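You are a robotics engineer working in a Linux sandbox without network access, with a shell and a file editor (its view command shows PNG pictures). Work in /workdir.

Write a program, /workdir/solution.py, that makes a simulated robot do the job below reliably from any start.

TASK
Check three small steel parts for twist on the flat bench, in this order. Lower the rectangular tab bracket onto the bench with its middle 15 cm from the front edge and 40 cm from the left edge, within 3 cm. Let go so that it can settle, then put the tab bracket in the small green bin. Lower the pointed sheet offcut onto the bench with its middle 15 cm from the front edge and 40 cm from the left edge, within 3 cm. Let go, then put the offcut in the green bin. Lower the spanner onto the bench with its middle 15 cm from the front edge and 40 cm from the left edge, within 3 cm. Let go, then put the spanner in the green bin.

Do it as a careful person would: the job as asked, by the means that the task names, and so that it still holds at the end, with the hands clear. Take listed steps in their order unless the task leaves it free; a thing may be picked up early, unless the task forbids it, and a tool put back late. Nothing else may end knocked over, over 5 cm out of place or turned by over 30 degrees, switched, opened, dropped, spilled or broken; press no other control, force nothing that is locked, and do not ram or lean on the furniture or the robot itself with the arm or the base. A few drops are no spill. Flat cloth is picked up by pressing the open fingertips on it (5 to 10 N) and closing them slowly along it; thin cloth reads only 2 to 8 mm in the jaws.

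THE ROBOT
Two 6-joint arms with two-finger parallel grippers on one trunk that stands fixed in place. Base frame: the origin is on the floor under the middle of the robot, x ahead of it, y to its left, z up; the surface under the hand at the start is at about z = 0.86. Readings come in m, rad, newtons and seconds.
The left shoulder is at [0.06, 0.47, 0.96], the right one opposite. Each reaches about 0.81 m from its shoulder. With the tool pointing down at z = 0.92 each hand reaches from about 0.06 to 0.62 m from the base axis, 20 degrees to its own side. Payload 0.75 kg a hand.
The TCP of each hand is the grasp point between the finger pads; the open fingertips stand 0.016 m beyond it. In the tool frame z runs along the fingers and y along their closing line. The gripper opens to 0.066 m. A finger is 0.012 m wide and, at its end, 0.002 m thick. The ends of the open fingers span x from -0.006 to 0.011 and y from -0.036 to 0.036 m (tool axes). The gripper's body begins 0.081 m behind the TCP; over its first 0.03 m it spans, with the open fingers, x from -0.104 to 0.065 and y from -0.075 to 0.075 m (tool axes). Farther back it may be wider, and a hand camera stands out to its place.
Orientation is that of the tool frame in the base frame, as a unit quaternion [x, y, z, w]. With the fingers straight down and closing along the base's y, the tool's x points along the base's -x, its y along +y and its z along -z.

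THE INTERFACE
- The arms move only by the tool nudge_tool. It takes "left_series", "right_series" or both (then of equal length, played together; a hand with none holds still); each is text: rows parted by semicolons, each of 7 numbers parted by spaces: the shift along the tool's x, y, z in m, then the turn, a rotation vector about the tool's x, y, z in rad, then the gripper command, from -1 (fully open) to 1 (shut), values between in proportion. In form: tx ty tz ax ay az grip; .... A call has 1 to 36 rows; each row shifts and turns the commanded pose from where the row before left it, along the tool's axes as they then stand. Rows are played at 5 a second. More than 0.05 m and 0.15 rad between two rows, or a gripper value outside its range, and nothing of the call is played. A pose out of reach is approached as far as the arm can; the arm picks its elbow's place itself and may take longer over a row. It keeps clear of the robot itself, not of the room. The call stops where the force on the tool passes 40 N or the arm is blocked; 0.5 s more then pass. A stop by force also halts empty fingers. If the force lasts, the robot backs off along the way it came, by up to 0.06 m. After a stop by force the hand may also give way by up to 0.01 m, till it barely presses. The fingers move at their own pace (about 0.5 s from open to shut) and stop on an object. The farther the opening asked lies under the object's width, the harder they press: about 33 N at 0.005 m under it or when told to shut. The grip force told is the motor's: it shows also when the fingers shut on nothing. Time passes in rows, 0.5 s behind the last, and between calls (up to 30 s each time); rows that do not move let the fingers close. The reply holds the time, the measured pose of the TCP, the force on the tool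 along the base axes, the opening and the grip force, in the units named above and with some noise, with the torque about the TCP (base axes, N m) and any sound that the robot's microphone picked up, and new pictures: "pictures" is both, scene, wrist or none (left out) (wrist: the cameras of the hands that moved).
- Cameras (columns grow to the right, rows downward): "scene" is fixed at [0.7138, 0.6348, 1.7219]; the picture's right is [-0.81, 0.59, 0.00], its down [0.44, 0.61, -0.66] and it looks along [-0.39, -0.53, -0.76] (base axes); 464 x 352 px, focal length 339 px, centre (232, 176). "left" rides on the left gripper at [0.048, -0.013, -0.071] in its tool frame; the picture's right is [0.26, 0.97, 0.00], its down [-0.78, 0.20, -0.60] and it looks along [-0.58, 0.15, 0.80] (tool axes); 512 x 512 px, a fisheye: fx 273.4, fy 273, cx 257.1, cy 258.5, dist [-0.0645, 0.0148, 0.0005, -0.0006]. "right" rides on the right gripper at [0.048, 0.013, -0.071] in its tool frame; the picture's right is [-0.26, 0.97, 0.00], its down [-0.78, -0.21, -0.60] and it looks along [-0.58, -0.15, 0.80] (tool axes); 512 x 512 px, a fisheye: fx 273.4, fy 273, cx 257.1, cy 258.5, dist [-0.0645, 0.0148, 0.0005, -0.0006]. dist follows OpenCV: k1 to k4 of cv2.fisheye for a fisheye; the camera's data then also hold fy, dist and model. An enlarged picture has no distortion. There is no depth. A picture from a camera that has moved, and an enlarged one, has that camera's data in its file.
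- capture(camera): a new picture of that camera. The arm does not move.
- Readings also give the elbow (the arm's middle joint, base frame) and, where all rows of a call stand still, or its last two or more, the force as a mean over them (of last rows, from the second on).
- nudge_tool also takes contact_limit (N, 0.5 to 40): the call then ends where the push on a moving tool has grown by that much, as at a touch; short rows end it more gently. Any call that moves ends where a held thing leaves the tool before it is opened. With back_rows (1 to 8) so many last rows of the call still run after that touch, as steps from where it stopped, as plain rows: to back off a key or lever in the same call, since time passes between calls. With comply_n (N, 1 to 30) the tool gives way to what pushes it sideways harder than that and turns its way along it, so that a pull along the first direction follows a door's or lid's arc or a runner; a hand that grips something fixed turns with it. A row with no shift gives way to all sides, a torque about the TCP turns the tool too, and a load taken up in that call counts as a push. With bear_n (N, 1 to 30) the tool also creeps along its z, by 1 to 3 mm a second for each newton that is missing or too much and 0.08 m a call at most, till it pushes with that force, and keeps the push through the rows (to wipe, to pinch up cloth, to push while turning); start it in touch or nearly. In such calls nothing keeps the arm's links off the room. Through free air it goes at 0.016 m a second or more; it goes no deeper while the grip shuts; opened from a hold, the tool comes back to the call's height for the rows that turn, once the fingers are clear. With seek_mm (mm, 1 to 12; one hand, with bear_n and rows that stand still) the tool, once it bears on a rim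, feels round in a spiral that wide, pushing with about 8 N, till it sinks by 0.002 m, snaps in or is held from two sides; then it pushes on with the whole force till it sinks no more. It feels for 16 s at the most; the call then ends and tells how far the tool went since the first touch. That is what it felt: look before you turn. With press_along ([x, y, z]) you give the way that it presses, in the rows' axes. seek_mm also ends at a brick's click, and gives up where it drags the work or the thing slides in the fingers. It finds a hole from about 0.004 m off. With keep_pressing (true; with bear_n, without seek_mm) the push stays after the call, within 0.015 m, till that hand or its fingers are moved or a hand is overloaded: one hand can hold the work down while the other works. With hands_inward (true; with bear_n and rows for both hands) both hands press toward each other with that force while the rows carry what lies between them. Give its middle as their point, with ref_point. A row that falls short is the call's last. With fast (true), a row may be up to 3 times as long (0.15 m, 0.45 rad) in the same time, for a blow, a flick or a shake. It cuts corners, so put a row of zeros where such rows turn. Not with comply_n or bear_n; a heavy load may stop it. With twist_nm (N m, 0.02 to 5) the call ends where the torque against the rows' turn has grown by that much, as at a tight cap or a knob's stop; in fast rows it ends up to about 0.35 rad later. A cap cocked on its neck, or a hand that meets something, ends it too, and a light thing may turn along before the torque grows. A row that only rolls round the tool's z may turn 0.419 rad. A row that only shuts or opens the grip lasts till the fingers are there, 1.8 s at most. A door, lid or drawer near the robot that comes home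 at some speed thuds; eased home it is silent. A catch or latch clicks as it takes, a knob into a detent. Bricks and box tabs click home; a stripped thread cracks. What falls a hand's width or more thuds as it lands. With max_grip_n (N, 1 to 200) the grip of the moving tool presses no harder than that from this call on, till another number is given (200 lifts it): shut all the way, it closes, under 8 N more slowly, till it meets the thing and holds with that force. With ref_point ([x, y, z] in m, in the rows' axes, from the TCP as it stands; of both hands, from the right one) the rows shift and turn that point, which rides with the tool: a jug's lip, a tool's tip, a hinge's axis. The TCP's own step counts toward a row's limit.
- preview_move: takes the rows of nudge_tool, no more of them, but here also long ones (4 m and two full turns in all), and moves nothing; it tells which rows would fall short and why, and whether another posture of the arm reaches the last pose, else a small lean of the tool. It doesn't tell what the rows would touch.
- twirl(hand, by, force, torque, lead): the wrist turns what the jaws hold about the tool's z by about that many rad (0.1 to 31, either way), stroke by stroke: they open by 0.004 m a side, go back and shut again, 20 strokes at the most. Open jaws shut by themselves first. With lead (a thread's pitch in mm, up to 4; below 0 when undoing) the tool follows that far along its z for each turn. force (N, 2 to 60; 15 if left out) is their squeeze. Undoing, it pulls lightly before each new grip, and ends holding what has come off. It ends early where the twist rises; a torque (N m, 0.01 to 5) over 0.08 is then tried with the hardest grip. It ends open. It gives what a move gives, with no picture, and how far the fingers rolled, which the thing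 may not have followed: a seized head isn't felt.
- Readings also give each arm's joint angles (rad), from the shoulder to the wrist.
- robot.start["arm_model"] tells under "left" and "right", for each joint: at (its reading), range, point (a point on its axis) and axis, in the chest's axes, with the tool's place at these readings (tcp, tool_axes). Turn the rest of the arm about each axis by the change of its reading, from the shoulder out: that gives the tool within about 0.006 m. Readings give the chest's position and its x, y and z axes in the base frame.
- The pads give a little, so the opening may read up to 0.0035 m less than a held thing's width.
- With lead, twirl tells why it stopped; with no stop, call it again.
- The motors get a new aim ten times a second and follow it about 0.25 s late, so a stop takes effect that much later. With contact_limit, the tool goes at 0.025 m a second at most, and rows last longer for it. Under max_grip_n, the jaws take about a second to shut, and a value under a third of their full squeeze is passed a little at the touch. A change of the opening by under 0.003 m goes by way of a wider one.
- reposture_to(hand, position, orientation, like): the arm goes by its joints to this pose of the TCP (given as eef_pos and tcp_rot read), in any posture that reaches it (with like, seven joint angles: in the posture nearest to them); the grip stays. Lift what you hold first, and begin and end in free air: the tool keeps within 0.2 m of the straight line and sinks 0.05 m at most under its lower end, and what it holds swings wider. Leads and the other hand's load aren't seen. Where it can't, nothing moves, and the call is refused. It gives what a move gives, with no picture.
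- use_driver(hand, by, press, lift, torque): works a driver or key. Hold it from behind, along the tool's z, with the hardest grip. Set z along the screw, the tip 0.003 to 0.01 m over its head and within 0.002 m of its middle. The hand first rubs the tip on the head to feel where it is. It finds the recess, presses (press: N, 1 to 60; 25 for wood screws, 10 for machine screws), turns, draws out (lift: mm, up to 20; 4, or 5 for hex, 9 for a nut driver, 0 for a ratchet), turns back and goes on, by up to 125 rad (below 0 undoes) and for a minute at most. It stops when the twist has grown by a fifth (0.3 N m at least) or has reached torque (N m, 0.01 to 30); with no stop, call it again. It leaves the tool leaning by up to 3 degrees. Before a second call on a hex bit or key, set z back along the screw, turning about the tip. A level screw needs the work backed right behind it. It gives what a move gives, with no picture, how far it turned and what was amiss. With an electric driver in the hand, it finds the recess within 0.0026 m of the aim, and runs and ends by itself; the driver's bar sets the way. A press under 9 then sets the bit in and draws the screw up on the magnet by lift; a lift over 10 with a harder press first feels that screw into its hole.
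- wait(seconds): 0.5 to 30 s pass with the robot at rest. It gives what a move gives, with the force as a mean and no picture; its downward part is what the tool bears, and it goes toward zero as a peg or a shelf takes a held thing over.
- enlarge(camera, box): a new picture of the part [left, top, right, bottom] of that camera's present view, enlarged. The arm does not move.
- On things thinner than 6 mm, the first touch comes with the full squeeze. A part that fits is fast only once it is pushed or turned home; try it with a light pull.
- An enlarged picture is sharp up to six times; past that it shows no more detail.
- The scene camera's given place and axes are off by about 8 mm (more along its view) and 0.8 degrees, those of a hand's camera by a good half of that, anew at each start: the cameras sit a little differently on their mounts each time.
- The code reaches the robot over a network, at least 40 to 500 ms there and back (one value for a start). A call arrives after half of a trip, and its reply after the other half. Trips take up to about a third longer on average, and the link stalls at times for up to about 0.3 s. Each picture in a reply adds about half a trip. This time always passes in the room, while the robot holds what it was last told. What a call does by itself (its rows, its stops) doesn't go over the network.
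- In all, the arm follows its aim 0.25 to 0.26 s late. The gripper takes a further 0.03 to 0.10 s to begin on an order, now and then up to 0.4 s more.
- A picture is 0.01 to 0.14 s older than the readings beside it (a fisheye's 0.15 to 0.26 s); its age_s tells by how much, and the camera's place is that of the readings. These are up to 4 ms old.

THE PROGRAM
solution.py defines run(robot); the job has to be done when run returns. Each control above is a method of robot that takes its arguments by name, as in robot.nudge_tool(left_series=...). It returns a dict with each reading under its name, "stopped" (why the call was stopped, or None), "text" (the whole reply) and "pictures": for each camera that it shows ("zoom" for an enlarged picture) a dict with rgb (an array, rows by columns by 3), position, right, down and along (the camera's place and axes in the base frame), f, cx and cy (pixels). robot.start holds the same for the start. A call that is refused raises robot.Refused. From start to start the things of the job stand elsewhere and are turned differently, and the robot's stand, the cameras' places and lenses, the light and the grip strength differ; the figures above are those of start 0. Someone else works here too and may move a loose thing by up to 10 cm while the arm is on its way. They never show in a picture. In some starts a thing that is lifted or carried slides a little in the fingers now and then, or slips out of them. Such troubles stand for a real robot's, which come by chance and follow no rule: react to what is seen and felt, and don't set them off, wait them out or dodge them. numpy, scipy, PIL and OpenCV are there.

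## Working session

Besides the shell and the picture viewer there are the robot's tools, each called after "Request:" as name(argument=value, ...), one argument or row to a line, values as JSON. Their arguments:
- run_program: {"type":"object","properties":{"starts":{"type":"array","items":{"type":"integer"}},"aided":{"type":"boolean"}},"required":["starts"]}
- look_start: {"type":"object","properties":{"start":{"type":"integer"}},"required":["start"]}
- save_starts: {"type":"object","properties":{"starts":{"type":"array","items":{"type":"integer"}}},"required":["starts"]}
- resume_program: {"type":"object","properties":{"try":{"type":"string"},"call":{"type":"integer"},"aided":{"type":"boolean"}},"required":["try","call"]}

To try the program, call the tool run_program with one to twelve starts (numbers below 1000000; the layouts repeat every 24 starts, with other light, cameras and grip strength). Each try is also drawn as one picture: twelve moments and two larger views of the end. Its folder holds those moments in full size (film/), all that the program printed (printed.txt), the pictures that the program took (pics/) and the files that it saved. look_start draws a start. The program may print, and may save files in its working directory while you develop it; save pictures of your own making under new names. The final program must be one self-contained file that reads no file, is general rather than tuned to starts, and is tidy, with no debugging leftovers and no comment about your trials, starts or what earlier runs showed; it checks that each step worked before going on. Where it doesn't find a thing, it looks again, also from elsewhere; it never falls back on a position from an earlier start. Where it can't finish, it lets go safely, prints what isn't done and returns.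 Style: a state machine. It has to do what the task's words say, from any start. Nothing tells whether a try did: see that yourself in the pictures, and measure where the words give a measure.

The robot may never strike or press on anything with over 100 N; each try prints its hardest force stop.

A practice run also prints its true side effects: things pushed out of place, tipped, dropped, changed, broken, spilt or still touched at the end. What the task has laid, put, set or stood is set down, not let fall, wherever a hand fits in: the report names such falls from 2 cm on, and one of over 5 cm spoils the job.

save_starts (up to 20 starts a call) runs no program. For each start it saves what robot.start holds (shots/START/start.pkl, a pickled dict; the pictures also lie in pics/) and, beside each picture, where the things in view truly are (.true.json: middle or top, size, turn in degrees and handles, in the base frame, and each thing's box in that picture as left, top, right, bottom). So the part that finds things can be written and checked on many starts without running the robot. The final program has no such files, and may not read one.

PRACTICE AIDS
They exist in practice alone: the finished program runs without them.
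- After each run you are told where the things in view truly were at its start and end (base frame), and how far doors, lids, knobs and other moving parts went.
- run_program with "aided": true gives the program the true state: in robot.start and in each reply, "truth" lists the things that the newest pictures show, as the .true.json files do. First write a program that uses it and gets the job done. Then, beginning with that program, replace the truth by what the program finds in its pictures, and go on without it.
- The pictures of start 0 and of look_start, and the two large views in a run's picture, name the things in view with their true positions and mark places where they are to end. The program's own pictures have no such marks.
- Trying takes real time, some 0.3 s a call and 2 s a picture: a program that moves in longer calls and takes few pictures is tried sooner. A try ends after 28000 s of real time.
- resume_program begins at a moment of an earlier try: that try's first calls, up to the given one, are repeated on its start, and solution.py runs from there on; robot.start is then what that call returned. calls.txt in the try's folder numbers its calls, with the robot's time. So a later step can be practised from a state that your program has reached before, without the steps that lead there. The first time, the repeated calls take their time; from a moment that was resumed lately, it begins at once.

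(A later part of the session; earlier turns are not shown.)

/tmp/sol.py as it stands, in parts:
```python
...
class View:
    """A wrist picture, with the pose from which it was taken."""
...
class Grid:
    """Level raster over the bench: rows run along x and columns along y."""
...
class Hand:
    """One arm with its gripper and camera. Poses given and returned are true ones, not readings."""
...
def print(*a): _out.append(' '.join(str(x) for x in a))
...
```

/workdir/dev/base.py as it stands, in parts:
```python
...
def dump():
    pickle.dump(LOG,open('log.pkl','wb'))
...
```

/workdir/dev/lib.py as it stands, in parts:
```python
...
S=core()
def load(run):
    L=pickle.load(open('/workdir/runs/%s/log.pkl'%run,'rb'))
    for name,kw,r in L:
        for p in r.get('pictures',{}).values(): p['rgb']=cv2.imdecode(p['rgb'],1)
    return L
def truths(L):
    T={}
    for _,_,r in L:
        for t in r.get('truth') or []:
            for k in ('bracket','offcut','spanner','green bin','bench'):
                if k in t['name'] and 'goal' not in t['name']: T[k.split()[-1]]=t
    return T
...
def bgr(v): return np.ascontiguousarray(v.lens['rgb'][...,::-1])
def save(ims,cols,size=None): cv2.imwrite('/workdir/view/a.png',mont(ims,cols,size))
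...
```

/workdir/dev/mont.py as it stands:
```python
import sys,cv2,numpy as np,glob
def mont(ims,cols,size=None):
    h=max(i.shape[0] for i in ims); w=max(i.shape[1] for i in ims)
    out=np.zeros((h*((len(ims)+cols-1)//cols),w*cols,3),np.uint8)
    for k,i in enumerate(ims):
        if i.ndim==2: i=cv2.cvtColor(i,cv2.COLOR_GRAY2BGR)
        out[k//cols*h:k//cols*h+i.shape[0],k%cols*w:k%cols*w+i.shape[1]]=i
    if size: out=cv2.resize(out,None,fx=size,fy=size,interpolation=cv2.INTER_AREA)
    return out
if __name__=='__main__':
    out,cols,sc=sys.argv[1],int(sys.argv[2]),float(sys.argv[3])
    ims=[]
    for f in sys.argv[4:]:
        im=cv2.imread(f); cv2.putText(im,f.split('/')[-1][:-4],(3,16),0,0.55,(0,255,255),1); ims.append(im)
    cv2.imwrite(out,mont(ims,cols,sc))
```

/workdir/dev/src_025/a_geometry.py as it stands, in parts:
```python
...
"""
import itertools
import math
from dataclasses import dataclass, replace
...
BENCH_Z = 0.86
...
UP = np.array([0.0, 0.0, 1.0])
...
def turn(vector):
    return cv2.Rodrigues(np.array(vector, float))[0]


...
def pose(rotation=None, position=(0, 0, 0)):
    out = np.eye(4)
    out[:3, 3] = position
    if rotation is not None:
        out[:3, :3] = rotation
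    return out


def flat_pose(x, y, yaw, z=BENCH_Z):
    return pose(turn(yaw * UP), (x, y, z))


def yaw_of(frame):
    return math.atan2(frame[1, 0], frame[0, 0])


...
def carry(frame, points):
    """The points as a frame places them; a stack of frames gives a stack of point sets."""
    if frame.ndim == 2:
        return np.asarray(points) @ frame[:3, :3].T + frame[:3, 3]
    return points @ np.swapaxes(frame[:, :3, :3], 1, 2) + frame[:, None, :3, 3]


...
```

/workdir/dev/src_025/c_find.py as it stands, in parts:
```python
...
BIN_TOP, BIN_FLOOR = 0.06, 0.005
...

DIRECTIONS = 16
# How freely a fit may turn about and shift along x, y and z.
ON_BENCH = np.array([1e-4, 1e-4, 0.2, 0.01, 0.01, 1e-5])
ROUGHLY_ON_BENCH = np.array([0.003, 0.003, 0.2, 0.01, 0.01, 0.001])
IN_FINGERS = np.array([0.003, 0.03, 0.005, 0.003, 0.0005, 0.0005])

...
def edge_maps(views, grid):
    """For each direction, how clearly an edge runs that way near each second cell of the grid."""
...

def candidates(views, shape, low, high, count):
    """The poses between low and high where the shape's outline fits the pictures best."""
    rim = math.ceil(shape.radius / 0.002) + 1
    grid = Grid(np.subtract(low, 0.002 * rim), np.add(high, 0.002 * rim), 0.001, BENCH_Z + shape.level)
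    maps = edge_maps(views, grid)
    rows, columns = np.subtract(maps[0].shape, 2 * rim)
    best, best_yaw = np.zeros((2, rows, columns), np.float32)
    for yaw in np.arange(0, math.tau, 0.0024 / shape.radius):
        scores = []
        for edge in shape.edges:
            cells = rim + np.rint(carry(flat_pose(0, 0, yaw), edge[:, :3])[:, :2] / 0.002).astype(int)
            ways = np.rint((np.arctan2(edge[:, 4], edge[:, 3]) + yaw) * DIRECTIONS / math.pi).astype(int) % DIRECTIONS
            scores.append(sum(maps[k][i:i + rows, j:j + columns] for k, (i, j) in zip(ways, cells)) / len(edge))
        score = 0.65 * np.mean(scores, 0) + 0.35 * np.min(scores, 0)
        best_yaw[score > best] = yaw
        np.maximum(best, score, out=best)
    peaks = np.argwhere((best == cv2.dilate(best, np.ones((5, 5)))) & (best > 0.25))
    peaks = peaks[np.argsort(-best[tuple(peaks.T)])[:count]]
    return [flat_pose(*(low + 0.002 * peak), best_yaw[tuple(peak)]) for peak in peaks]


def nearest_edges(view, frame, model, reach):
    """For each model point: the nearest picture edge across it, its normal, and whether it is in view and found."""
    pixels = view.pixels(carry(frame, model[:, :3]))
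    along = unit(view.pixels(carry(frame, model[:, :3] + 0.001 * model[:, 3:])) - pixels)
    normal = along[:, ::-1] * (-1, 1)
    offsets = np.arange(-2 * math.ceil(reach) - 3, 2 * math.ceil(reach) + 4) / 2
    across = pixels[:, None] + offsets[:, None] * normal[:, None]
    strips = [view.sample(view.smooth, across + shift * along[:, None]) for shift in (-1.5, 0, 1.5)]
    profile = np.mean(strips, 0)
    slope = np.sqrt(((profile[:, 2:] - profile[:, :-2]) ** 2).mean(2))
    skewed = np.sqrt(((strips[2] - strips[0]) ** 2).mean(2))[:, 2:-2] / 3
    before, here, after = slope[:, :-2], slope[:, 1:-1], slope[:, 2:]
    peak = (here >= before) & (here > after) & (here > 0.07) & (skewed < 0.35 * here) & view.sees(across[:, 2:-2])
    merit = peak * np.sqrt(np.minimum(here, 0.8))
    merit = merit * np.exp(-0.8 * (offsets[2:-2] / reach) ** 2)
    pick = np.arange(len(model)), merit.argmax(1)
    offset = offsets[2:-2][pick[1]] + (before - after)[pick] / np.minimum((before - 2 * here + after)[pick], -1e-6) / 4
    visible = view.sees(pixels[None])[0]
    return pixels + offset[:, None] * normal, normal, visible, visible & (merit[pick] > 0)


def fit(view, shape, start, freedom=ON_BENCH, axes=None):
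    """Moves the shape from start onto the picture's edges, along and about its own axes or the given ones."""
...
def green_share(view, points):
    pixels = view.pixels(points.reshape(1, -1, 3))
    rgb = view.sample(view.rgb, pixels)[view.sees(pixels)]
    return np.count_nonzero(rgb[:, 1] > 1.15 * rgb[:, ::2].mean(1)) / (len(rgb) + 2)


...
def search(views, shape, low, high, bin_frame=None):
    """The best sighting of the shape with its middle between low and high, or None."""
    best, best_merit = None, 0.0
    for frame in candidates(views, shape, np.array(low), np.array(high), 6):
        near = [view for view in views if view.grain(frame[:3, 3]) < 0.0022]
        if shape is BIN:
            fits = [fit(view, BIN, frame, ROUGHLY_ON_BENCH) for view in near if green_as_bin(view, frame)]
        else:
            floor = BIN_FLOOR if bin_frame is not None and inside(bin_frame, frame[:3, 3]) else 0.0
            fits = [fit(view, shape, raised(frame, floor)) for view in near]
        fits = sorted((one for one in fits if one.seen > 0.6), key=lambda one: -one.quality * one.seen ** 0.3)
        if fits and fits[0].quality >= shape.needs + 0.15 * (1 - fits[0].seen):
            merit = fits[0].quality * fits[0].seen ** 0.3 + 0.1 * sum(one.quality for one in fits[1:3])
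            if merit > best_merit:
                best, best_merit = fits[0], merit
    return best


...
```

Request:
run_program(
  starts=[0,1,2,3,4,6,7,8,10,11,12,13],
  aided=true,
)

```text
start 0: the program ran to its end; ended at 535 s after 270 calls; force stops 0; side effects: spanner was dropped, not set down; spanner was let fall 9 cm into its place; picture: runs/026_start0/film.png
truly, at the start (base frame, m): steel tab bracket middle [0.365, 0.232, 0.871], turned -90.0 degrees; steel work bench middle [0.65, -0.6, 0.43], turned -90.0 degrees; small green bin middle [0.449, -0.111, 0.89], turned -169.0 degrees; steel offcut middle [0.352, 0.123, 0.866], turned -90.0 degrees; spanner middle [0.396, 0.441, 0.864], turned -90.0 degrees
truly, at the end (base frame, m): steel tab bracket middle [0.452, -0.092, 0.876], turned 11.0 degrees; steel work bench middle [0.65, -0.6, 0.43], turned -90.0 degrees; small green bin middle [0.445, -0.112, 0.89], turned -169.0 degrees; steel offcut middle [0.415, -0.152, 0.871], turned -169.0 degrees; spanner middle [0.404, 0.021, 0.864], turned 14.0 degrees; steel cross member middle [0.65, -0.189, 0.879], turned -88.0 degrees
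truly, parts that move: part sensor plunger slides from 0 (shut) to 6 (open) mm: -0 at the start, -0 to -0 on the way, -0 at the end
 {'grasp': 9}

start 1: the program ran to its end; ended at 367 s after 173 calls; force stops 0; side effects: spanner was dropped, not set down; spanner was let fall 5 cm into its place; picture: runs/026_start1/film.png
truly, at the start (base frame, m): steel tab bracket middle [0.337, 0.334, 0.871], turned -90.0 degrees; steel work bench middle [0.65, -0.6, 0.43], turned -90.0 degrees; small green bin middle [0.417, -0.07, 0.89], turned -86.0 degrees; steel offcut middle [0.348, 0.11, 0.866], turned -90.0 degrees; spanner middle [0.303, 0.484, 0.864], turned -90.0 degrees; steel cross member middle [0.698, 0.51, 0.879], turned -2.0 degrees
truly, at the end (base frame, m): steel tab bracket middle [0.425, -0.086, 0.876], turned -176.0 degrees; steel work bench middle [0.65, -0.6, 0.43], turned -90.0 degrees; small green bin middle [0.416, -0.068, 0.89], turned -86.0 degrees; steel offcut middle [0.431, -0.065, 0.873], turned -87.0 degrees; spanner middle [0.428, 0.104, 0.894], turned -72.0 degrees; steel cross member middle [0.598, -0.165, 0.879], turned -88.0 degrees
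truly, parts that move: part sensor plunger slides from 0 (shut) to 6 (open) mm: -0 at the start, -0 to -0 on the way, -0 at the end
 {'grasp': 6, 'look_around': 1}

start 2: the program ran to its end; ended at 343 s after 171 calls; force stops 0; side effects: spanner was dropped, not set down; spanner was let fall 6 cm into its place; picture: runs/026_start2/film.png
truly, at the start (base frame, m): steel tab bracket middle [0.401, 0.362, 0.871], turned -90.0 degrees; steel work bench middle [0.65, -0.55, 0.43], turned -90.0 degrees; small green bin middle [0.422, -0.044, 0.89], turned 100.0 degrees; steel offcut middle [0.371, 0.151, 0.866], turned -90.0 degrees; spanner middle [0.508, 0.511, 0.864], turned -90.0 degrees
truly, at the end (base frame, m): steel tab bracket middle [0.438, -0.077, 0.876], turned 175.0 degrees; steel work bench middle [0.65, -0.55, 0.43], turned -90.0 degrees; small green bin middle [0.422, -0.045, 0.89], turned 100.0 degrees; steel offcut middle [0.44, -0.04, 0.873], turned -80.0 degrees; spanner middle [0.427, 0.105, 0.899], turned -62.0 degrees; steel cross member middle [0.618, -0.115, 0.879], turned -88.0 degrees
truly, parts that move: part sensor plunger slides from 0 (shut) to 6 (open) mm: -0 at the start, -0 to -0 on the way, -0 at the end
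 {'grasp': 6, 'look_around': 1}

start 3: the program ran to its end; ended at 359 s after 184 calls; force stops 0; side effects: spanner was dropped, not set down; spanner was let fall 9 cm into its place; picture: runs/026_start3/film.png
truly, at the start (base frame, m): steel tab bracket middle [0.413, 0.293, 0.871], turned -90.0 degrees; steel work bench middle [0.7, -0.6, 0.43], turned -90.0 degrees; small green bin middle [0.433, -0.058, 0.89], turned -25.0 degrees; steel offcut middle [0.403, 0.123, 0.866], turned -90.0 degrees; spanner middle [0.481, 0.442, 0.864], turned -90.0 degrees
truly, at the end (base frame, m): steel tab bracket middle [0.425, -0.046, 0.876], turned -116.0 degrees; steel work bench middle [0.7, -0.6, 0.43], turned -90.0 degrees; small green bin middle [0.433, -0.058, 0.89], turned -25.0 degrees; steel offcut middle [0.431, -0.058, 0.873], turned -24.0 degrees; spanner middle [0.464, 0.088, 0.864], turned -74.0 degrees; steel cross member middle [0.665, -0.165, 0.879], turned -88.0 degrees
 {'grasp': 6, 'look_around': 3}

start 4: the program ran to its end; ended at 404 s after 202 calls; force stops 0; side effects: spanner was let fall 3 cm into its place; picture: runs/026_start4/film.png
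truly, at the start (base frame, m): steel tab bracket middle [0.343, 0.25, 0.871], turned -90.0 degrees; steel work bench middle [0.65, -0.6, 0.43], turned -90.0 degrees; small green bin middle [0.391, -0.095, 0.89], turned 71.0 degrees; steel offcut middle [0.355, 0.148, 0.866], turned -90.0 degrees; spanner middle [0.467, 0.387, 0.864], turned -90.0 degrees
truly, at the end (base frame, m): steel tab bracket middle [0.404, -0.088, 0.876], turned 161.0 degrees; steel work bench middle [0.65, -0.6, 0.43], turned -90.0 degrees; small green bin middle [0.389, -0.098, 0.89], turned 71.0 degrees; steel offcut middle [0.375, -0.146, 0.871], turned -169.0 degrees; spanner middle [0.382, -0.079, 0.924], turned 43.0 degrees; steel cross member middle [0.611, -0.165, 0.879], turned -88.0 degrees
truly, parts that move: part sensor plunger slides from 0 (shut) to 6 (open) mm: -0 at the start, -0 to -0 on the way, -0 at the end
 {'grasp': 7}

start 6: the program ran to its end; ended at 367 s after 181 calls; force stops 0; side effects: none; picture: runs/026_start6/film.png
truly, at the start (base frame, m): steel tab bracket middle [0.279, 0.402, 0.871], turned -90.0 degrees; steel work bench middle [0.6, -0.55, 0.43], turned -90.0 degrees; small green bin middle [0.364, 0.009, 0.89], turned -67.0 degrees; steel offcut middle [0.274, 0.256, 0.866], turned -90.0 degrees; spanner middle [0.391, 0.407, 0.864], turned -90.0 degrees; steel cross member middle [0.672, 0.56, 0.879], turned -2.0 degrees
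truly, at the end (base frame, m): steel tab bracket middle [0.384, 0.048, 0.876], turned -67.0 degrees; steel work bench middle [0.6, -0.55, 0.43], turned -90.0 degrees; small green bin middle [0.364, 0.009, 0.89], turned -67.0 degrees; steel offcut middle [0.32, 0.028, 0.871], turned 113.0 degrees; spanner middle [0.377, 0.099, 0.923], turned 153.0 degrees; steel cross member middle [0.572, -0.115, 0.879], turned -88.0 degrees
truly, parts that move: part sensor plunger slides from 0 (shut) to 6 (open) mm: -0 at the start, -0 to -0 on the way, -0 at the end
 {'grasp': 7, 'try_again': 1}

start 7: the program ran to its end; ended at 388 s after 181 calls; force stops 0; side effects: spanner was dropped, not set down; spanner was let fall 5 cm into its place; picture: runs/026_start7/film.png
truly, at the start (base frame, m): steel tab bracket middle [0.46, 0.327, 0.871], turned -90.0 degrees; steel work bench middle [0.65, -0.6, 0.43], turned -90.0 degrees; small green bin middle [0.396, -0.085, 0.89], turned 91.0 degrees; steel offcut middle [0.422, 0.068, 0.866], turned -90.0 degrees; spanner middle [0.442, 0.495, 0.864], turned -90.0 degrees; part sensor plunger middle [0.628, -0.55, 0.905], slid to -0.0 (shut 0.0, open 0.006)
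truly, at the end (base frame, m): steel tab bracket middle [0.414, -0.076, 0.876], turned 91.0 degrees; steel work bench middle [0.65, -0.6, 0.43], turned -90.0 degrees; small green bin middle [0.396, -0.085, 0.89], turned 91.0 degrees; steel offcut middle [0.411, -0.092, 0.873], turned -27.0 degrees; spanner middle [0.414, -0.01, 0.923], turned 165.0 degrees; steel cross member middle [0.61, -0.165, 0.879], turned -88.0 degrees; part sensor plunger middle [0.628, -0.55, 0.905], slid to -0.0 (shut 0.0, open 0.006)
truly, parts that move: part sensor plunger slides from 0 (shut) to 6 (open) mm: -0 at the start, -0 to -0 on the way, -0 at the end
 {'grasp': 6, 'look_around': 2}

start 8: the program ran to its end; ended at 377 s after 180 calls; force stops 0; side effects: spanner was let fall 5 cm into its place; picture: runs/026_start8/film.png
truly, at the start (base frame, m): steel tab bracket middle [0.479, 0.328, 0.871], turned -90.0 degrees; steel work bench middle [0.7, -0.6, 0.43], turned -90.0 degrees; small green bin middle [0.414, -0.027, 0.89], turned 98.0 degrees; steel offcut middle [0.357, 0.151, 0.866], turned -90.0 degrees; spanner middle [0.401, 0.274, 0.864], turned -90.0 degrees
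truly, at the end (base frame, m): steel tab bracket middle [0.43, -0.057, 0.876], turned 173.0 degrees; steel work bench middle [0.7, -0.6, 0.43], turned -90.0 degrees; small green bin middle [0.414, -0.027, 0.89], turned 98.0 degrees; steel offcut middle [0.448, -0.023, 0.873], turned -82.0 degrees; spanner middle [0.422, -0.002, 0.924], turned 146.0 degrees; steel cross member middle [0.635, -0.165, 0.879], turned -88.0 degrees
 {'grasp': 6, 'look_around': 2}

start 10: the program ran to its end; ended at 407 s after 173 calls; force stops 0; side effects: spanner was dropped, not set down; spanner was let fall 6 cm into its place; picture: runs/026_start10/film.png
truly, at the start (base frame, m): steel tab bracket middle [0.295, 0.26, 0.871], turned -90.0 degrees; steel work bench middle [0.6, -0.6, 0.43], turned -90.0 degrees; small green bin middle [0.345, -0.114, 0.89], turned 117.0 degrees; steel offcut middle [0.374, 0.071, 0.866], turned -90.0 degrees; spanner middle [0.302, 0.5, 0.864], turned -90.0 degrees; steel cross member middle [0.656, 0.51, 0.879], turned -2.0 degrees
truly, at the end (base frame, m): steel tab bracket middle [0.337, -0.08, 0.876], turned -153.0 degrees; steel work bench middle [0.6, -0.6, 0.43], turned -90.0 degrees; small green bin middle [0.346, -0.111, 0.89], turned 118.0 degrees; steel offcut middle [0.365, -0.159, 0.871], turned -124.0 degrees; spanner middle [0.341, -0.07, 0.901], turned 70.0 degrees; steel cross member middle [0.556, -0.165, 0.879], turned -88.0 degrees; part sensor plunger middle [0.578, -0.55, 0.905], slid to -0.0 (shut 0.0, open 0.006)
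truly, parts that move: part sensor plunger slides from 0 (shut) to 6 (open) mm: -0 at the start, -0 to -0 on the way, -0 at the end
 {'grasp': 6}

start 11: the program ran to its end; ended at 351 s after 174 calls; force stops 0; side effects: spanner was dropped, not set down; spanner was let fall 8 cm into its place; picture: runs/026_start11/film.png
truly, at the start (base frame, m): steel tab bracket middle [0.257, 0.341, 0.871], turned -90.0 degrees; steel work bench middle [0.6, -0.6, 0.43], turned -90.0 degrees; small green bin middle [0.305, -0.032, 0.89], turned 96.0 degrees; steel offcut middle [0.297, 0.203, 0.866], turned -90.0 degrees; spanner middle [0.322, 0.348, 0.864], turned -90.0 degrees
truly, at the end (base frame, m): steel tab bracket middle [0.334, 0.001, 0.876], turned -85.0 degrees; steel work bench middle [0.6, -0.6, 0.43], turned -90.0 degrees; small green bin middle [0.305, -0.031, 0.89], turned 96.0 degrees; steel offcut middle [0.269, 0.001, 0.871], turned 95.0 degrees; spanner middle [0.333, 0.089, 0.864], turned 172.0 degrees; steel cross member middle [0.544, -0.165, 0.879], turned -88.0 degrees; part sensor plunger middle [0.578, -0.55, 0.905], slid to -0.0 (shut 0.0, open 0.006)
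truly, parts that move: part sensor plunger slides from 0 (shut) to 6 (open) mm: -0 at the start, -0 to -0 on the way, -0 at the end
 {'grasp': 7, 'try_again': 1}

start 12: the program ran to its end; ended at 398 s after 175 calls; force stops 0; side effects: spanner was dropped, not set down; spanner was let fall 8 cm into its place; picture: runs/026_start12/film.png
truly, at the start (base frame, m): steel tab bracket middle [0.321, 0.292, 0.871], turned -90.0 degrees; steel work bench middle [0.65, -0.6, 0.43], turned -90.0 degrees; small green bin middle [0.41, -0.04, 0.89], turned -32.0 degrees; steel offcut middle [0.343, 0.174, 0.866], turned -90.0 degrees; spanner middle [0.395, 0.532, 0.864], turned -90.0 degrees
truly, at the end (base frame, m): steel tab bracket middle [0.381, -0.06, 0.876], turned 148.0 degrees; steel work bench middle [0.65, -0.6, 0.43], turned -90.0 degrees; small green bin middle [0.41, -0.038, 0.89], turned -32.0 degrees; steel offcut middle [0.448, -0.067, 0.871], turned -94.0 degrees; spanner middle [0.411, 0.098, 0.864], turned 157.0 degrees; steel cross member middle [0.65, -0.125, 0.879], turned -88.0 degrees
truly, parts that move: part sensor plunger slides from 0 (shut) to 6 (open) mm: -0 at the start, -0 to -0 on the way, -0 at the end
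 {'grasp': 7, 'try_again': 1, 'look_around': 2}

start 13: the program ran to its end; ended at 464 s after 226 calls; force stops 0; side effects: spanner was let fall 4 cm into its place; picture: runs/026_start13/film.png
truly, at the start (base frame, m): steel tab bracket middle [0.318, 0.275, 0.871], turned -90.0 degrees; steel work bench middle [0.65, -0.6, 0.43], turned -90.0 degrees; small green bin middle [0.413, -0.072, 0.89], turned -12.0 degrees; steel offcut middle [0.35, 0.122, 0.866], turned -90.0 degrees; spanner middle [0.361, 0.29, 0.864], turned -90.0 degrees
truly, at the end (base frame, m): steel tab bracket middle [0.418, -0.105, 0.876], turned 169.0 degrees; steel work bench middle [0.65, -0.6, 0.43], turned -90.0 degrees; small green bin middle [0.413, -0.072, 0.89], turned -12.0 degrees; steel offcut middle [0.411, -0.059, 0.871], turned 3.0 degrees; spanner middle [0.422, -0.002, 0.923], turned -54.0 degrees; steel cross member middle [0.612, -0.165, 0.879], turned -88.0 degrees
truly, parts that move: part sensor plunger slides from 0 (shut) to 6 (open) mm: -0 at the start, -0 to -0 on the way, -0 at the end
 {'grasp': 8, 'try_again': 1, 'put_back': 1, 'find': 2, 'look_around': 3}
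```

```bash
cd /workdir/dev && cat > dl.py <<'EOF'
from lib import *
def drop(run):
    L=pickle.load(open('/workdir/runs/%s/log.pkl'%run,'rb')); D=pickle.load(open('/workdir/runs/%s/drop.pkl'%run,'rb'))
    class R: start=L[0][2]
    h=S.Hand(R,D['side']); h.errors=D['errors'][D['side']]; rs=[r for _,_,r in L if D['side'] in r['pictures']][-6:]
    for r in rs:
        for p in r['pictures'].values(): p['rgb']=cv2.imdecode(p['rgb'],1)
    return D,[S.View(h,r) for r in rs],truths([x for x in L[-6:]])
RUNS=['026_start%d'%k for k in (1,2,4,6,7,8,10,13,0,3,11,12)]
if __name__=='__main__':
    ims=[]
    for run in RUNS[:8]:
        D,V,T=drop(run); print(run,D['side'],D['at'],T['spanner'])
        ims+=[bgr(v) for v in V[:3]]
    save([cv2.resize(i,(300,300),interpolation=cv2.INTER_AREA) for i in ims],6)
EOF
python dl.py | cut -c1-330; grep -n "^\[" ../runs/026_start13/trace.txt | tr '\n' ';' | cut -c1-2500
```

```text
026_start1 left 173 {'name': 'spanner', 'centre': [0.428, 0.104, 0.894], 'size': [0.174, 0.03, 0.009], 'yaw': -72.0, 'tilt': 23, 'foot_top_z': [0.857, 0.931], 'handles': [[0.427, 0.103, 0.894]]}
026_start2 left 171 {'name': 'spanner', 'centre': [0.427, 0.105, 0.899], 'size': [0.174, 0.03, 0.009], 'yaw': -62.0, 'tilt': 24, 'foot_top_z': [0.859, 0.94], 'handles': [[0.427, 0.104, 0.9]]}
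026_start4 right 202 {'name': 'spanner', 'centre': [0.382, -0.079, 0.924], 'size': [0.174, 0.03, 0.009], 'yaw': 43.0, 'tilt': 1, 'foot_top_z': [0.919, 0.929], 'handles': [[0.383, -0.079, 0.924]]}
026_start6 left 181 {'name': 'spanner', 'centre': [0.377, 0.099, 0.923], 'size': [0.174, 0.03, 0.009], 'yaw': 153.0, 'tilt': 2, 'foot_top_z': [0.918, 0.928], 'handles': [[0.377, 0.1, 0.923]]}
026_start7 left 181 {'name': 'spanner', 'centre': [0.414, -0.01, 0.923], 'size': [0.174, 0.03, 0.009], 'yaw': 165.0, 'tilt': 0, 'foot_top_z': [0.918, 0.928], 'handles': [[0.414, -0.009, 0.923]]}
026_start8 left 180 {'name': 'spanner', 'centre': [0.422, -0.002, 0.924], 'size': [0.174, 0.03, 0.009], 'yaw': 146.0, 'tilt': 1, 'foot_top_z': [0.919, 0.93], 'handles': [[0.421, -0.001, 0.924]]}
026_start10 left 173 {'name': 'spanner', 'centre': [0.341, -0.07, 0.901], 'size': [0.174, 0.03, 0.009], 'yaw': 70.0, 'tilt': 23, 'foot_top_z': [0.863, 0.939], 'handles': [[0.341, -0.07, 0.902]]}
026_start13 left 226 {'name': 'spanner', 'centre': [0.422, -0.002, 0.923], 'size': [0.174, 0.03, 0.009], 'yaw': -54.0, 'tilt': 2, 'foot_top_z': [0.918, 0.928], 'handles': [[0.422, -0.003, 0.923]]}
1:[0] start None l;7:[7] choose bracket l;9:[7] approach bracket l;11:[8] grasp bracket l;17:[19] lift bracket l;19:[21] carry_over bracket l;23:[22] set_down bracket l;27:[34] verify_on_bench bracket l;30:[35] choose bracket l;32:[35] approach bracket l;34:[36] grasp bracket l;40:[47] lift bracket l;42:[49] carry_over bracket l;44:[51] aim_at_bin bracket l;47:[51] look_around bracket l;51:[54] put_back bracket l;52:[54] lift bracket l;54:[54] carry_over bracket l;58:[56] set_down bracket l;62:[70] find_bin bracket l;63:[70] look_around bracket l;66:[72] find bracket l;67:[72] look_around bracket l;69:[73] choose bracket l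;71:[73] approach bracket l;73:[74] grasp bracket l;79:[85] lift bracket l;81:[87] carry_over bracket l;83:[88] aim_at_bin bracket l;86:[92] set_down bracket l;90:[104] verify_in_bin bracket l;94:[104] choose offcut l;96:[104] approach offcut l;98:[105] grasp offcut l;104:[116] lift offcut l;106:[118] carry_over offcut l;109:[119] set_down offcut l;113:[132] verify_on_bench offcut l;116:[133] choose offcut l;118:[133] approach offcut l;120:[134] grasp offcut l;126:[145] try_again offcut l;127:[147] choose offcut l;129:[147] approach offcut l;131:[148] grasp offcut l;137:[159] lift offcut l;139:[161] carry_over offcut l;141:[162] aim_at_bin offcut l;144:[163] set_down offcut l;148:[174] verify_in_bin offcut l;152:[174] choose spanner l;154:[174] approach spanner l;156:[175] grasp spanner l;162:[187] lift spanner l;164:[189] carry_over spanner l;166:[190] set_down spanner l;170:[202] verify_on_bench spanner l;173:[203] choose spanner l;175:[203] approach spanner l;177:[204] grasp spanner l;183:[215] lift spanner l;
```

View /workdir/view/a.png

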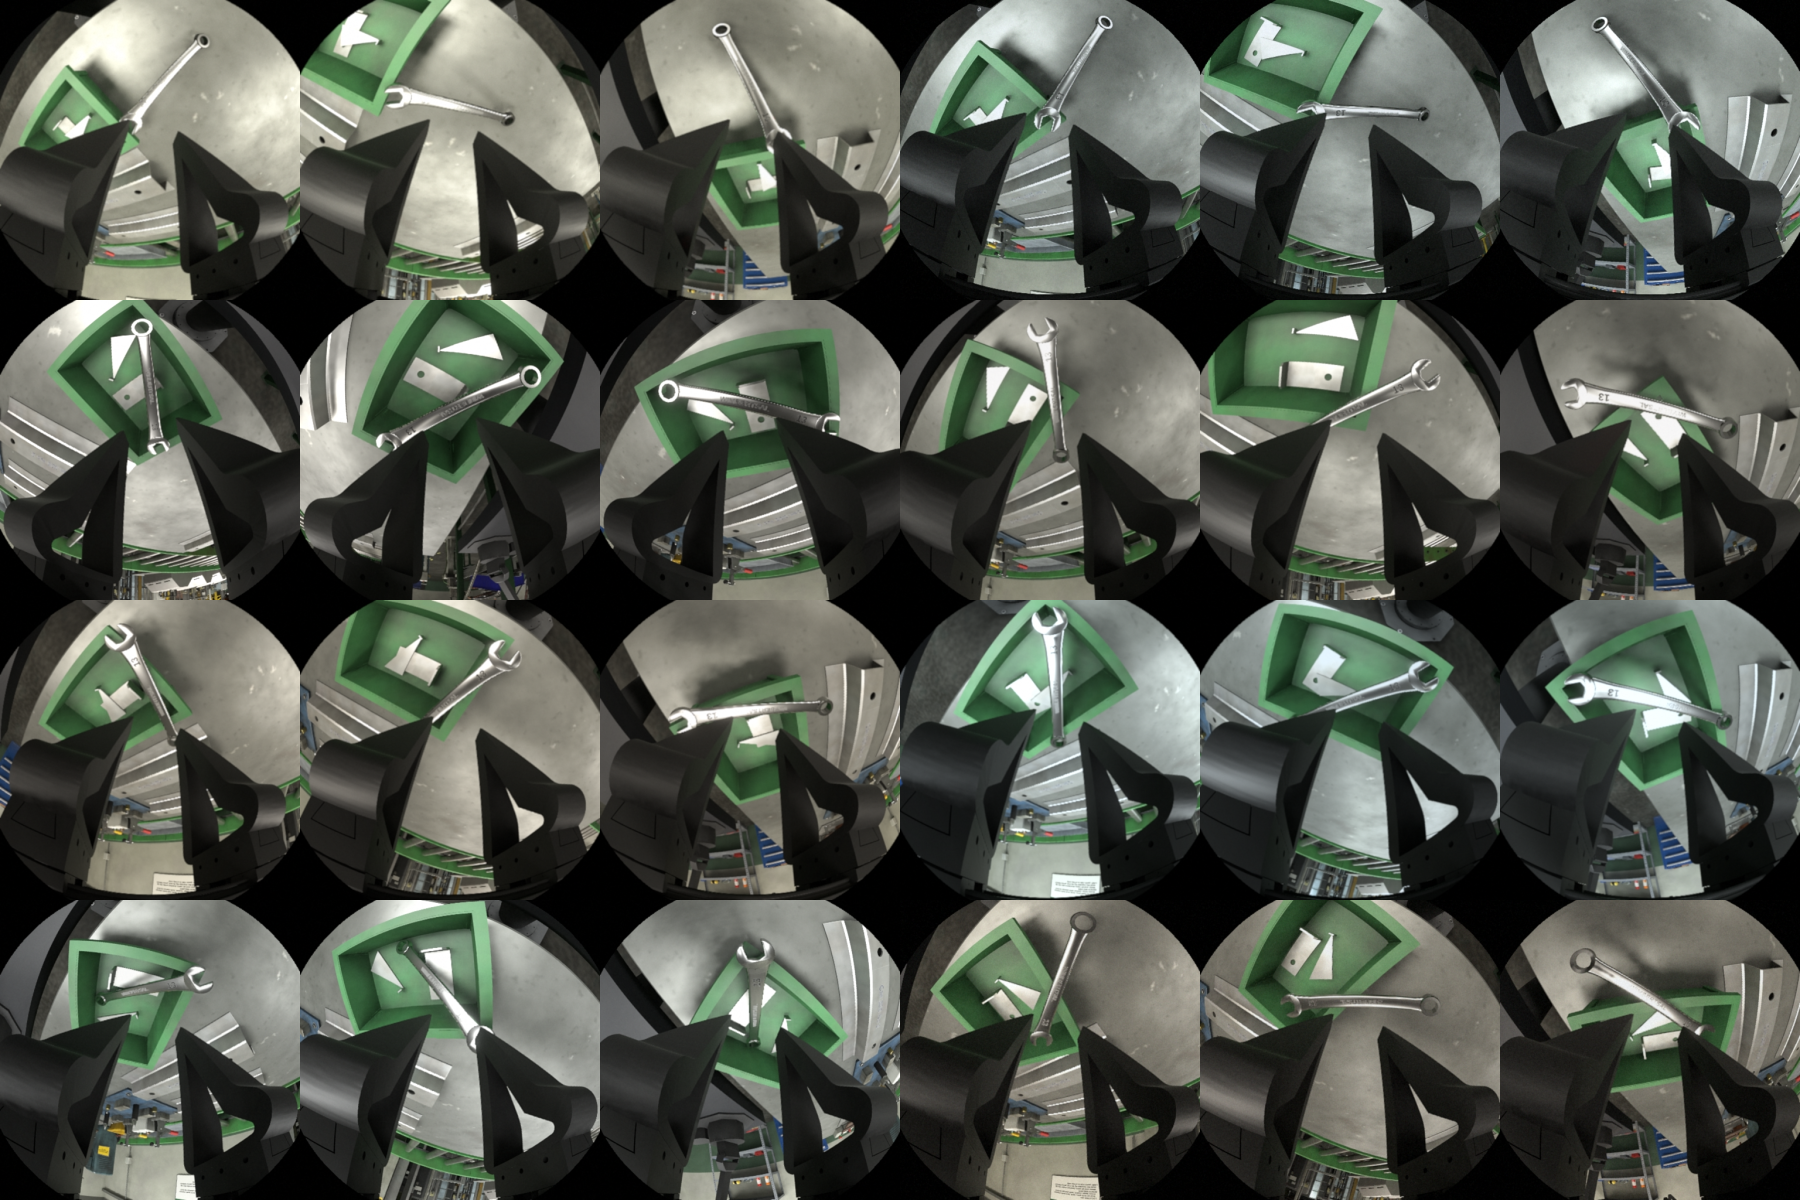

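```bash
cd /workdir && python - <<'EOF'
import re
p='src/c_find.py'; s=open(p).read()
old=s[s.index('def candidates('):s.index('def nearest_edges(')]
new='''def propped_rests(shape):
    """The heights and slopes at which a part may come to rest on the bin or against it."""
    ends = itertools.product(np.arange(0, BIN_TOP + 0.05, 1.5 * LAYER), repeat=2)
    return [pose(turn((0, math.asin((a - b) / (2 * shape.radius)), 0)), (0, 0, (a + b) / 2)) for a, b in ends
            if LAYER < (a + b) / 2 < BIN_TOP + 0.002 and abs(a - b) < 1.3 * shape.radius]


def candidates(views, shape, low, high, rests, count):
    """The poses between low and high where the shape's outline, in one of these rests, fits the pictures best."""
    rim = math.ceil(shape.radius / 0.002) + 1
    maps = functools.cache(lambda layer: edge_maps(views, Grid(
        low - 0.002 * rim, high + 0.002 * rim, 0.001, BENCH_Z + shape.level + layer * LAYER)))
    rows, columns = np.subtract(maps(0)[0].shape, 2 * rim)
    frames = [pose(turn(yaw * UP)) @ rest for rest in rests for yaw in np.arange(0, math.tau, 0.0024 / shape.radius)]
    best, best_frame = np.zeros((rows, columns), np.float32), np.zeros((rows, columns), int)
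    for index, frame in enumerate(frames):
        scores = []
        for edge in shape.edges:
            cells = np.rint(carry(frame, edge[:, :3] * (1, 1, 0)) / (0.002, 0.002, LAYER)).astype(int) + (rim, rim, 0)
            ways = np.rint((np.arctan2(edge[:, 4], edge[:, 3]) + yaw_of(frame)) * DIRECTIONS / math.pi).astype(int)
            scores.append(sum(maps(layer)[k % DIRECTIONS][i:i + rows, j:j + columns]
                              for k, (i, j, layer) in zip(ways.tolist(), cells.tolist())) / len(edge))
        score = 0.65 * np.mean(scores, 0) + 0.35 * np.min(scores, 0)
        best_frame[score > best] = index
        np.maximum(best, score, out=best)
    peaks = np.argwhere((best == cv2.dilate(best, np.ones((5, 5)))) & (best > 0.25))
    peaks = peaks[np.argsort(-best[tuple(peaks.T)])[:count]]
    DEBUG_SCORES[:] = best[tuple(peaks.T)]
    return [flat_pose(*(low + 0.002 * peak), 0) @ frames[best_frame[tuple(peak)]] for peak in peaks]


DEBUG_SCORES = []


'''
s=s.replace(old,new)
s=s.replace('DIRECTIONS = 16\n','DIRECTIONS = 16\nLAYER = 0.005          # the spacing of the levels on which edges are looked for\n')
s=s.replace('IN_FINGERS =','PROPPED = np.array([0.1, 0.04, 0.2, 0.01, 0.01, 0.003])\nIN_FINGERS =')
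s=s.replace('candidates(views, shape, np.array(low), np.array(high), 6)','candidates(views, shape, np.array(low), np.array(high), [np.eye(4)], 6)')
open(p,'w').write(s)
p='src/a_geometry.py'; s=open(p).read()
s=s.replace('import itertools\n','import functools\nimport itertools\n'); open(p,'w').write(s)
EOF
cd dev && cat > p1.py <<'EOF'
from dl import *
import multiprocessing as mp
cv2.setNumThreads(1)
def one(run):
    D,V,T=drop(run); t=T['spanner']; sh=S.SPANNER; o='%s true %s yaw %s tilt %s'%(run,np.array(t['centre']),t['yaw'],t.get('tilt')); out=[]
    for W in (V[:3],V[3:]):
        t0=time.process_time(); p=D['place']; R=S.propped_rests(sh)
        C=S.candidates(W,sh,p-.1,p+.1,R,6); o+='\n  rests %d cpu %.0f'%(len(R),time.process_time()-t0); out.append(C)
        for c,sc in list(zip(C,S.DEBUG_SCORES))[:3]:
            F=[S.fit(v,sh,c,S.PROPPED) for v in W]
            o+='\n   %.2f %s y%.0f p%.0f | '%(sc,c[:3,3].round(3),np.degrees(S.yaw_of(c)),np.degrees(np.arcsin(c[2,0])))+' '.join('q%.2f s%.1f z%.3f p%.0f r%.0f g%.2f;'%(f.quality,f.seen,f.frame[2,3],np.degrees(np.arcsin(f.frame[2,0])),np.degrees(np.arcsin(f.frame[2,1])),S.green_share(v,S.carry(f.frame,sh.footprint*(1,.4,1)+(0,0,.005)))) for f,v in zip(F,W))
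    pickle.dump(out,open('/tmp/cand_%s.pkl'%run,'wb'))
    return o
if __name__=='__main__':
    with mp.Pool(2) as p:
        for o in p.imap(one,RUNS[:8]): print(o,flush=True)
EOF
OMP_NUM_THREADS=1 python p1.py
```

```text
026_start1 true [0.428 0.104 0.894] yaw -72.0 tilt 23
  rests 144 cpu 29
   0.83 [0.432 0.103 0.886] y-71 p18 | q0.76 s0.8 z0.884 p19 r-11 g0.03; q0.61 s1.0 z0.884 p18 r-9 g0.05; q0.73 s0.8 z0.886 p18 r-9 g0.01;
   0.61 [0.42  0.115 0.912] y-79 p37 | q0.60 s0.8 z0.911 p38 r-16 g0.03; q0.49 s1.0 z0.911 p34 r-14 g0.07; q0.25 s1.0 z0.919 p37 r-0 g0.23;
   0.61 [0.434 0.075 0.909] y-68 p2 | q0.32 s0.8 z0.909 p3 r3 g0.00; q0.42 s1.0 z0.907 p5 r-6 g0.32; q0.24 s0.7 z0.908 p3 r3 g0.00;
  rests 144 cpu 30
   0.79 [0.43  0.105 0.89 ] y-73 p20 | q0.75 s0.8 z0.889 p21 r-10 g0.02; q0.70 s1.0 z0.888 p21 r-16 g0.05; q0.72 s1.0 z0.889 p20 r-8 g0.12;
   0.73 [0.438 0.101 0.871] y-67 p2 | q0.40 s1.0 z0.870 p2 r-1 g0.02; q0.55 s1.0 z0.870 p4 r-3 g0.07; q0.37 s1.0 z0.869 p2 r1 g0.00;
   0.60 [0.444 0.087 0.867] y-67 p5 | q0.36 s1.0 z0.867 p5 r1 g0.00; q0.29 s1.0 z0.867 p6 r1 g0.20; q0.29 s1.0 z0.866 p5 r1 g0.05;
026_start2 true [0.427 0.105 0.899] yaw -62.0 tilt 24
  rests 144 cpu 27
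   0.85 [0.427 0.107 0.898] y-63 p26 | q0.86 s1.0 z0.898 p27 r-8 g0.12; q0.63 s0.8 z0.898 p27 r-11 g0.10; q0.93 s1.0 z0.898 p26 r-7 g0.08;
   0.73 [ 0.487 -0.029  0.92 ] y-76 p-5 | q0.42 s0.5 z0.919 p-5 r-2 g0.80; q0.51 s0.7 z0.920 p-5 r-2 g0.91; q0.29 s0.3 z0.920 p-5 r1 g0.57;
   0.59 [ 0.481 -0.011  0.92 ] y-75 p-15 | q0.50 s0.7 z0.919 p-14 r-2 g0.71; q0.55 s0.7 z0.919 p-13 r-2 g0.97; q0.25 s0.3 z0.920 p-15 r-3 g0.35;
  rests 144 cpu 29
   0.82 [0.431 0.103 0.898] y-62 p20 | q0.79 s1.0 z0.896 p22 r-8 g0.16; q0.73 s1.0 z0.895 p24 r-2 g0.16; q0.86 s1.0 z0.894 p24 r-7 g0.14;
   0.63 [ 0.487 -0.027  0.912] y-78 p-5 | q0.43 s0.5 z0.912 p-5 r1 g0.71; q0.37 s1.0 z0.915 p-4 r-1 g0.92; q0.57 s0.7 z0.912 p-4 r3 g0.78;
   0.60 [ 0.497 -0.019  0.894] y-67 p-23 | q0.40 s0.5 z0.895 p-24 r4 g0.83; q0.47 s1.0 z0.896 p-23 r6 g0.92; q0.17 s1.0 z0.895 p-24 r3 g0.36;
026_start4 true [ 0.382 -0.079  0.924] yaw 43.0 tilt 1
  rests 144 cpu 25
   0.84 [ 0.384 -0.078  0.92 ] y43 p0 | q0.90 s1.0 z0.921 p-1 r-1 g0.14; q0.76 s1.0 z0.919 p-1 r-9 g0.20; q0.84 s0.8 z0.920 p-1 r-0 g0.13;
   0.61 [ 0.446 -0.124  0.916] y68 p-2 | q0.54 s0.7 z0.917 p-3 r-0 g0.95; q0.56 s0.7 z0.916 p-3 r3 g0.83; q1.00 s0.3 z0.916 p-3 r-1 g0.92;
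   0.60 [ 0.362 -0.088  0.92 ] y-143 p-31 | q0.26 s1.0 z0.921 p-30 r-1 g0.45; q0.30 s0.7 z0.919 p-31 r2 g0.37; q0.19 s0.7 z0.917 p-31 r-3 g0.59;
  rests 144 cpu 25
   0.87 [ 0.382 -0.078  0.92 ] y43 p0 | q0.90 s1.0 z0.921 p-1 r-0 g0.14; q0.83 s1.0 z0.920 p1 r-1 g0.19; q0.73 s1.0 z0.922 p-0 r-1 g0.12;
   0.58 [ 0.446 -0.124  0.916] y68 p-2 | q0.42 s0.8 z0.917 p-3 r-0 g0.94; q0.41 s0.8 z0.916 p-2 r4 g0.90; q0.80 s0.3 z0.916 p-3 r-2 g0.88;
   0.58 [ 0.394 -0.072  0.89 ] y-136 p-15 | q0.34 s1.0 z0.891 p-15 r-0 g0.10; q0.23 s1.0 z0.889 p-15 r4 g0.57; q0.36 s1.0 z0.892 p-15 r0 g0.21;
026_start6 true [0.377 0.099 0.923] yaw 153.0 tilt 2
  rests 144 cpu 29
   0.84 [0.38  0.099 0.92 ] y154 p-5 | q0.71 s1.0 z0.915 p-1 r-5 g0.02; q0.73 s0.7 z0.919 p-5 r5 g0.00; q0.81 s1.0 z0.916 p-2 r-1 g0.02;
   0.61 [0.438 0.005 0.916] y-70 p2 | q0.52 s0.8 z0.917 p3 r2 g0.80; q0.34 s1.0 z0.917 p-0 r-2 g0.71; q0.24 s0.3 z0.916 p3 r2 g0.56;
   0.60 [0.432 0.013 0.92 ] y117 p10 | q0.43 s0.7 z0.923 p10 r-2 g0.89; q0.38 s1.0 z0.923 p6 r3 g0.84; q0.18 s0.3 z0.920 p10 r1 g0.24;
  rests 144 cpu 28
   0.85 [0.38  0.099 0.916] y154 p-2 | q0.71 s1.0 z0.915 p-0 r-4 g0.00; q0.76 s1.0 z0.917 p-1 r-4 g0.00; q0.72 s1.0 z0.913 p-2 r4 g0.00;
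   0.56 [0.398 0.091 0.92 ] y-24 p15 | q0.31 s1.0 z0.918 p14 r-1 g0.02; q0.26 s1.0 z0.914 p15 r-6 g0.00; q0.30 s1.0 z0.918 p14 r14 g0.00;
   0.56 [0.422 0.041 0.912] y-65 p-5 | q0.40 s1.0 z0.913 p-6 r1 g0.86; q0.30 s1.0 z0.916 p-4 r-4 g0.87; q0.32 s1.0 z0.914 p-3 r2 g0.89;
026_start7 true [ 0.414 -0.01   0.923] yaw 165.0 tilt 0
  rests 144 cpu 27
   0.89 [ 0.415 -0.012  0.916] y165 p-2 | q0.68 s0.7 z0.916 p-2 r1 g0.07; q0.81 s0.7 z0.916 p-1 r1 g0.07; q0.77 s1.0 z0.916 p-2 r1 g0.11;
   0.61 [0.369 0.    0.92 ] y171 p5 | q0.22 s1.0 z0.922 p4 r6 g0.14; q0.24 s0.7 z0.919 p5 r1 g0.05; q0.34 s0.7 z0.919 p5 r-1 g0.32;
   0.61 [0.375 0.    0.916] y168 p7 | q0.32 s1.0 z0.916 p8 r2 g0.10; q0.48 s0.7 z0.918 p7 r-0 g0.02; q0.39 s0.7 z0.918 p7 r3 g0.34;
  rests 144 cpu 25
   0.85 [ 0.415 -0.012  0.916] y165 p-2 | q0.58 s1.0 z0.917 p-0 r3 g0.10; q0.64 s1.0 z0.918 p-1 r-1 g0.05; q0.66 s1.0 z0.918 p-4 r-5 g0.09;
   0.61 [ 0.333 -0.074  0.89 ] y-90 p-15 | q0.36 s1.0 z0.894 p-16 r-3 g0.91; q0.46 s0.8 z0.894 p-16 r-3 g0.87; q0.16 s0.7 z0.890 p-16 r-1 g0.78;
   0.60 [ 0.429 -0.018  0.912] y163 p5 | q0.40 s1.0 z0.911 p5 r-11 g0.07; q0.34 s0.8 z0.910 p5 r9 g0.04; q0.28 s1.0 z0.911 p4 r-9 g0.02;
026_start8 true [ 0.422 -0.002  0.924] yaw 146.0 tilt 1
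  rests 144 cpu 25
   0.86 [ 0.423 -0.001  0.92 ] y146 p-5 | q0.70 s1.0 z0.921 p-1 r-1 g0.19; q0.90 s0.7 z0.921 p-4 r-4 g0.19; q0.53 s1.0 z0.918 p-2 r5 g0.19;
   0.64 [ 0.349 -0.021  0.916] y-84 p-34 | q0.35 s1.0 z0.916 p-30 r-2 g0.98; q0.32 s1.0 z0.914 p-32 r-1 g0.93; q0.00 s0.2 z0.916 p-34 r0 g0.81;
   0.62 [0.441 0.001 0.92 ] y135 p5 | q0.24 s1.0 z0.918 p6 r0 g0.67; q0.17 s0.5 z0.920 p5 r-0 g0.90; q0.32 s1.0 z0.920 p6 r4 g0.60;
  rests 144 cpu 28
   0.86 [ 0.423 -0.001  0.92 ] y146 p-5 | q0.51 s1.0 z0.922 p-3 r0 g0.18; q0.70 s1.0 z0.918 p-2 r-5 g0.15; q0.53 s1.0 z0.918 p-2 r-4 g0.10;
   0.65 [ 0.349 -0.021  0.916] y-84 p-34 | q0.34 s1.0 z0.918 p-30 r1 g0.98; q0.34 s1.0 z0.916 p-31 r2 g0.93; q0.12 s0.2 z0.918 p-34 r-1 g0.10;
   0.63 [ 0.349 -0.029  0.912] y-82 p-37 | q0.30 s1.0 z0.913 p-37 r-2 g0.98; q0.31 s1.0 z0.911 p-38 r-2 g0.98; q0.00 s0.2 z0.913 p-37 r1 g0.09;
026_start10 true [ 0.341 -0.07   0.901] yaw 70.0 tilt 23
  rests 144 cpu 30
   0.77 [ 0.344 -0.071  0.901] y70 p23 | q0.72 s1.0 z0.902 p24 r1 g0.31; q0.71 s0.8 z0.900 p24 r1 g0.23; q0.58 s1.0 z0.901 p24 r-2 g0.34;
   0.60 [ 0.336 -0.081  0.905] y-108 p-31 | q0.44 s1.0 z0.904 p-31 r-3 g0.40; q0.34 s1.0 z0.905 p-31 r-6 g0.37; q0.41 s1.0 z0.903 p-28 r-3 g0.52;
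   0.59 [ 0.398 -0.073  0.916] y-65 p-2 | q0.37 s1.0 z0.917 p-3 r-1 g0.73; q0.69 s0.3 z0.916 p-2 r1 g0.50; q0.36 s1.0 z0.913 p-4 r-4 g0.86;
  rests 144 cpu 29
   0.74 [ 0.344 -0.071  0.898] y68 p20 | q0.64 s1.0 z0.898 p22 r0 g0.29; q0.48 s1.0 z0.895 p20 r6 g0.22; q0.61 s1.0 z0.900 p23 r-4 g0.31;
   0.58 [ 0.31  -0.151  0.912] y117 p10 | q0.24 s0.7 z0.912 p10 r-4 g0.96; q0.39 s1.0 z0.911 p10 r-4 g0.98; q0.50 s0.3 z0.913 p10 r2 g0.90;
   0.58 [ 0.314 -0.163  0.901] y117 p12 | q0.41 s0.7 z0.902 p12 r-3 g0.96; q0.35 s1.0 z0.903 p11 r0 g0.98; q0.55 s0.3 z0.902 p12 r5 g0.93;
026_start13 true [ 0.422 -0.002  0.923] yaw -54.0 tilt 2
  rests 144 cpu 24
   0.88 [ 0.415 -0.002  0.916] y-56 p2 | q0.80 s1.0 z0.917 p1 r-1 g0.14; q0.82 s1.0 z0.917 p0 r-6 g0.02; q0.81 s0.8 z0.919 p-1 r3 g0.00;
   0.66 [0.409 0.01  0.909] y-60 p34 | q0.33 s1.0 z0.912 p31 r-5 g0.17; q0.35 s0.8 z0.911 p32 r2 g0.09; q0.20 s0.7 z0.908 p34 r-0 g0.03;
   0.61 [ 0.317 -0.072  0.92 ] y-103 p-31 | q0.45 s1.0 z0.937 p-36 r-3 g0.82; q0.14 s0.3 z0.924 p-32 r-1 g0.39; q0.00 s0.0 z0.920 p-31 r0 g0.00;
  rests 144 cpu 30
   0.84 [ 0.417 -0.004  0.916] y-54 p-2 | q0.92 s1.0 z0.919 p-1 r2 g0.07; q0.84 s1.0 z0.917 p-1 r-2 g0.13; q0.78 s1.0 z0.921 p-2 r0 g0.13;
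   0.60 [ 0.317 -0.068  0.909] y78 p34 | q0.26 s1.0 z0.914 p30 r0 g0.85; q0.38 s0.7 z0.908 p34 r-1 g0.74; q0.00 s0.0 z0.909 p34 r-0 g0.00;
   0.59 [ 0.317 -0.062  0.886] y-105 p-18 | q0.37 s1.0 z0.891 p-19 r-0 g0.98; q0.42 s0.7 z0.889 p-18 r-4 g0.88; q0.00 s0.3 z0.886 p-18 r1 g0.62;
```

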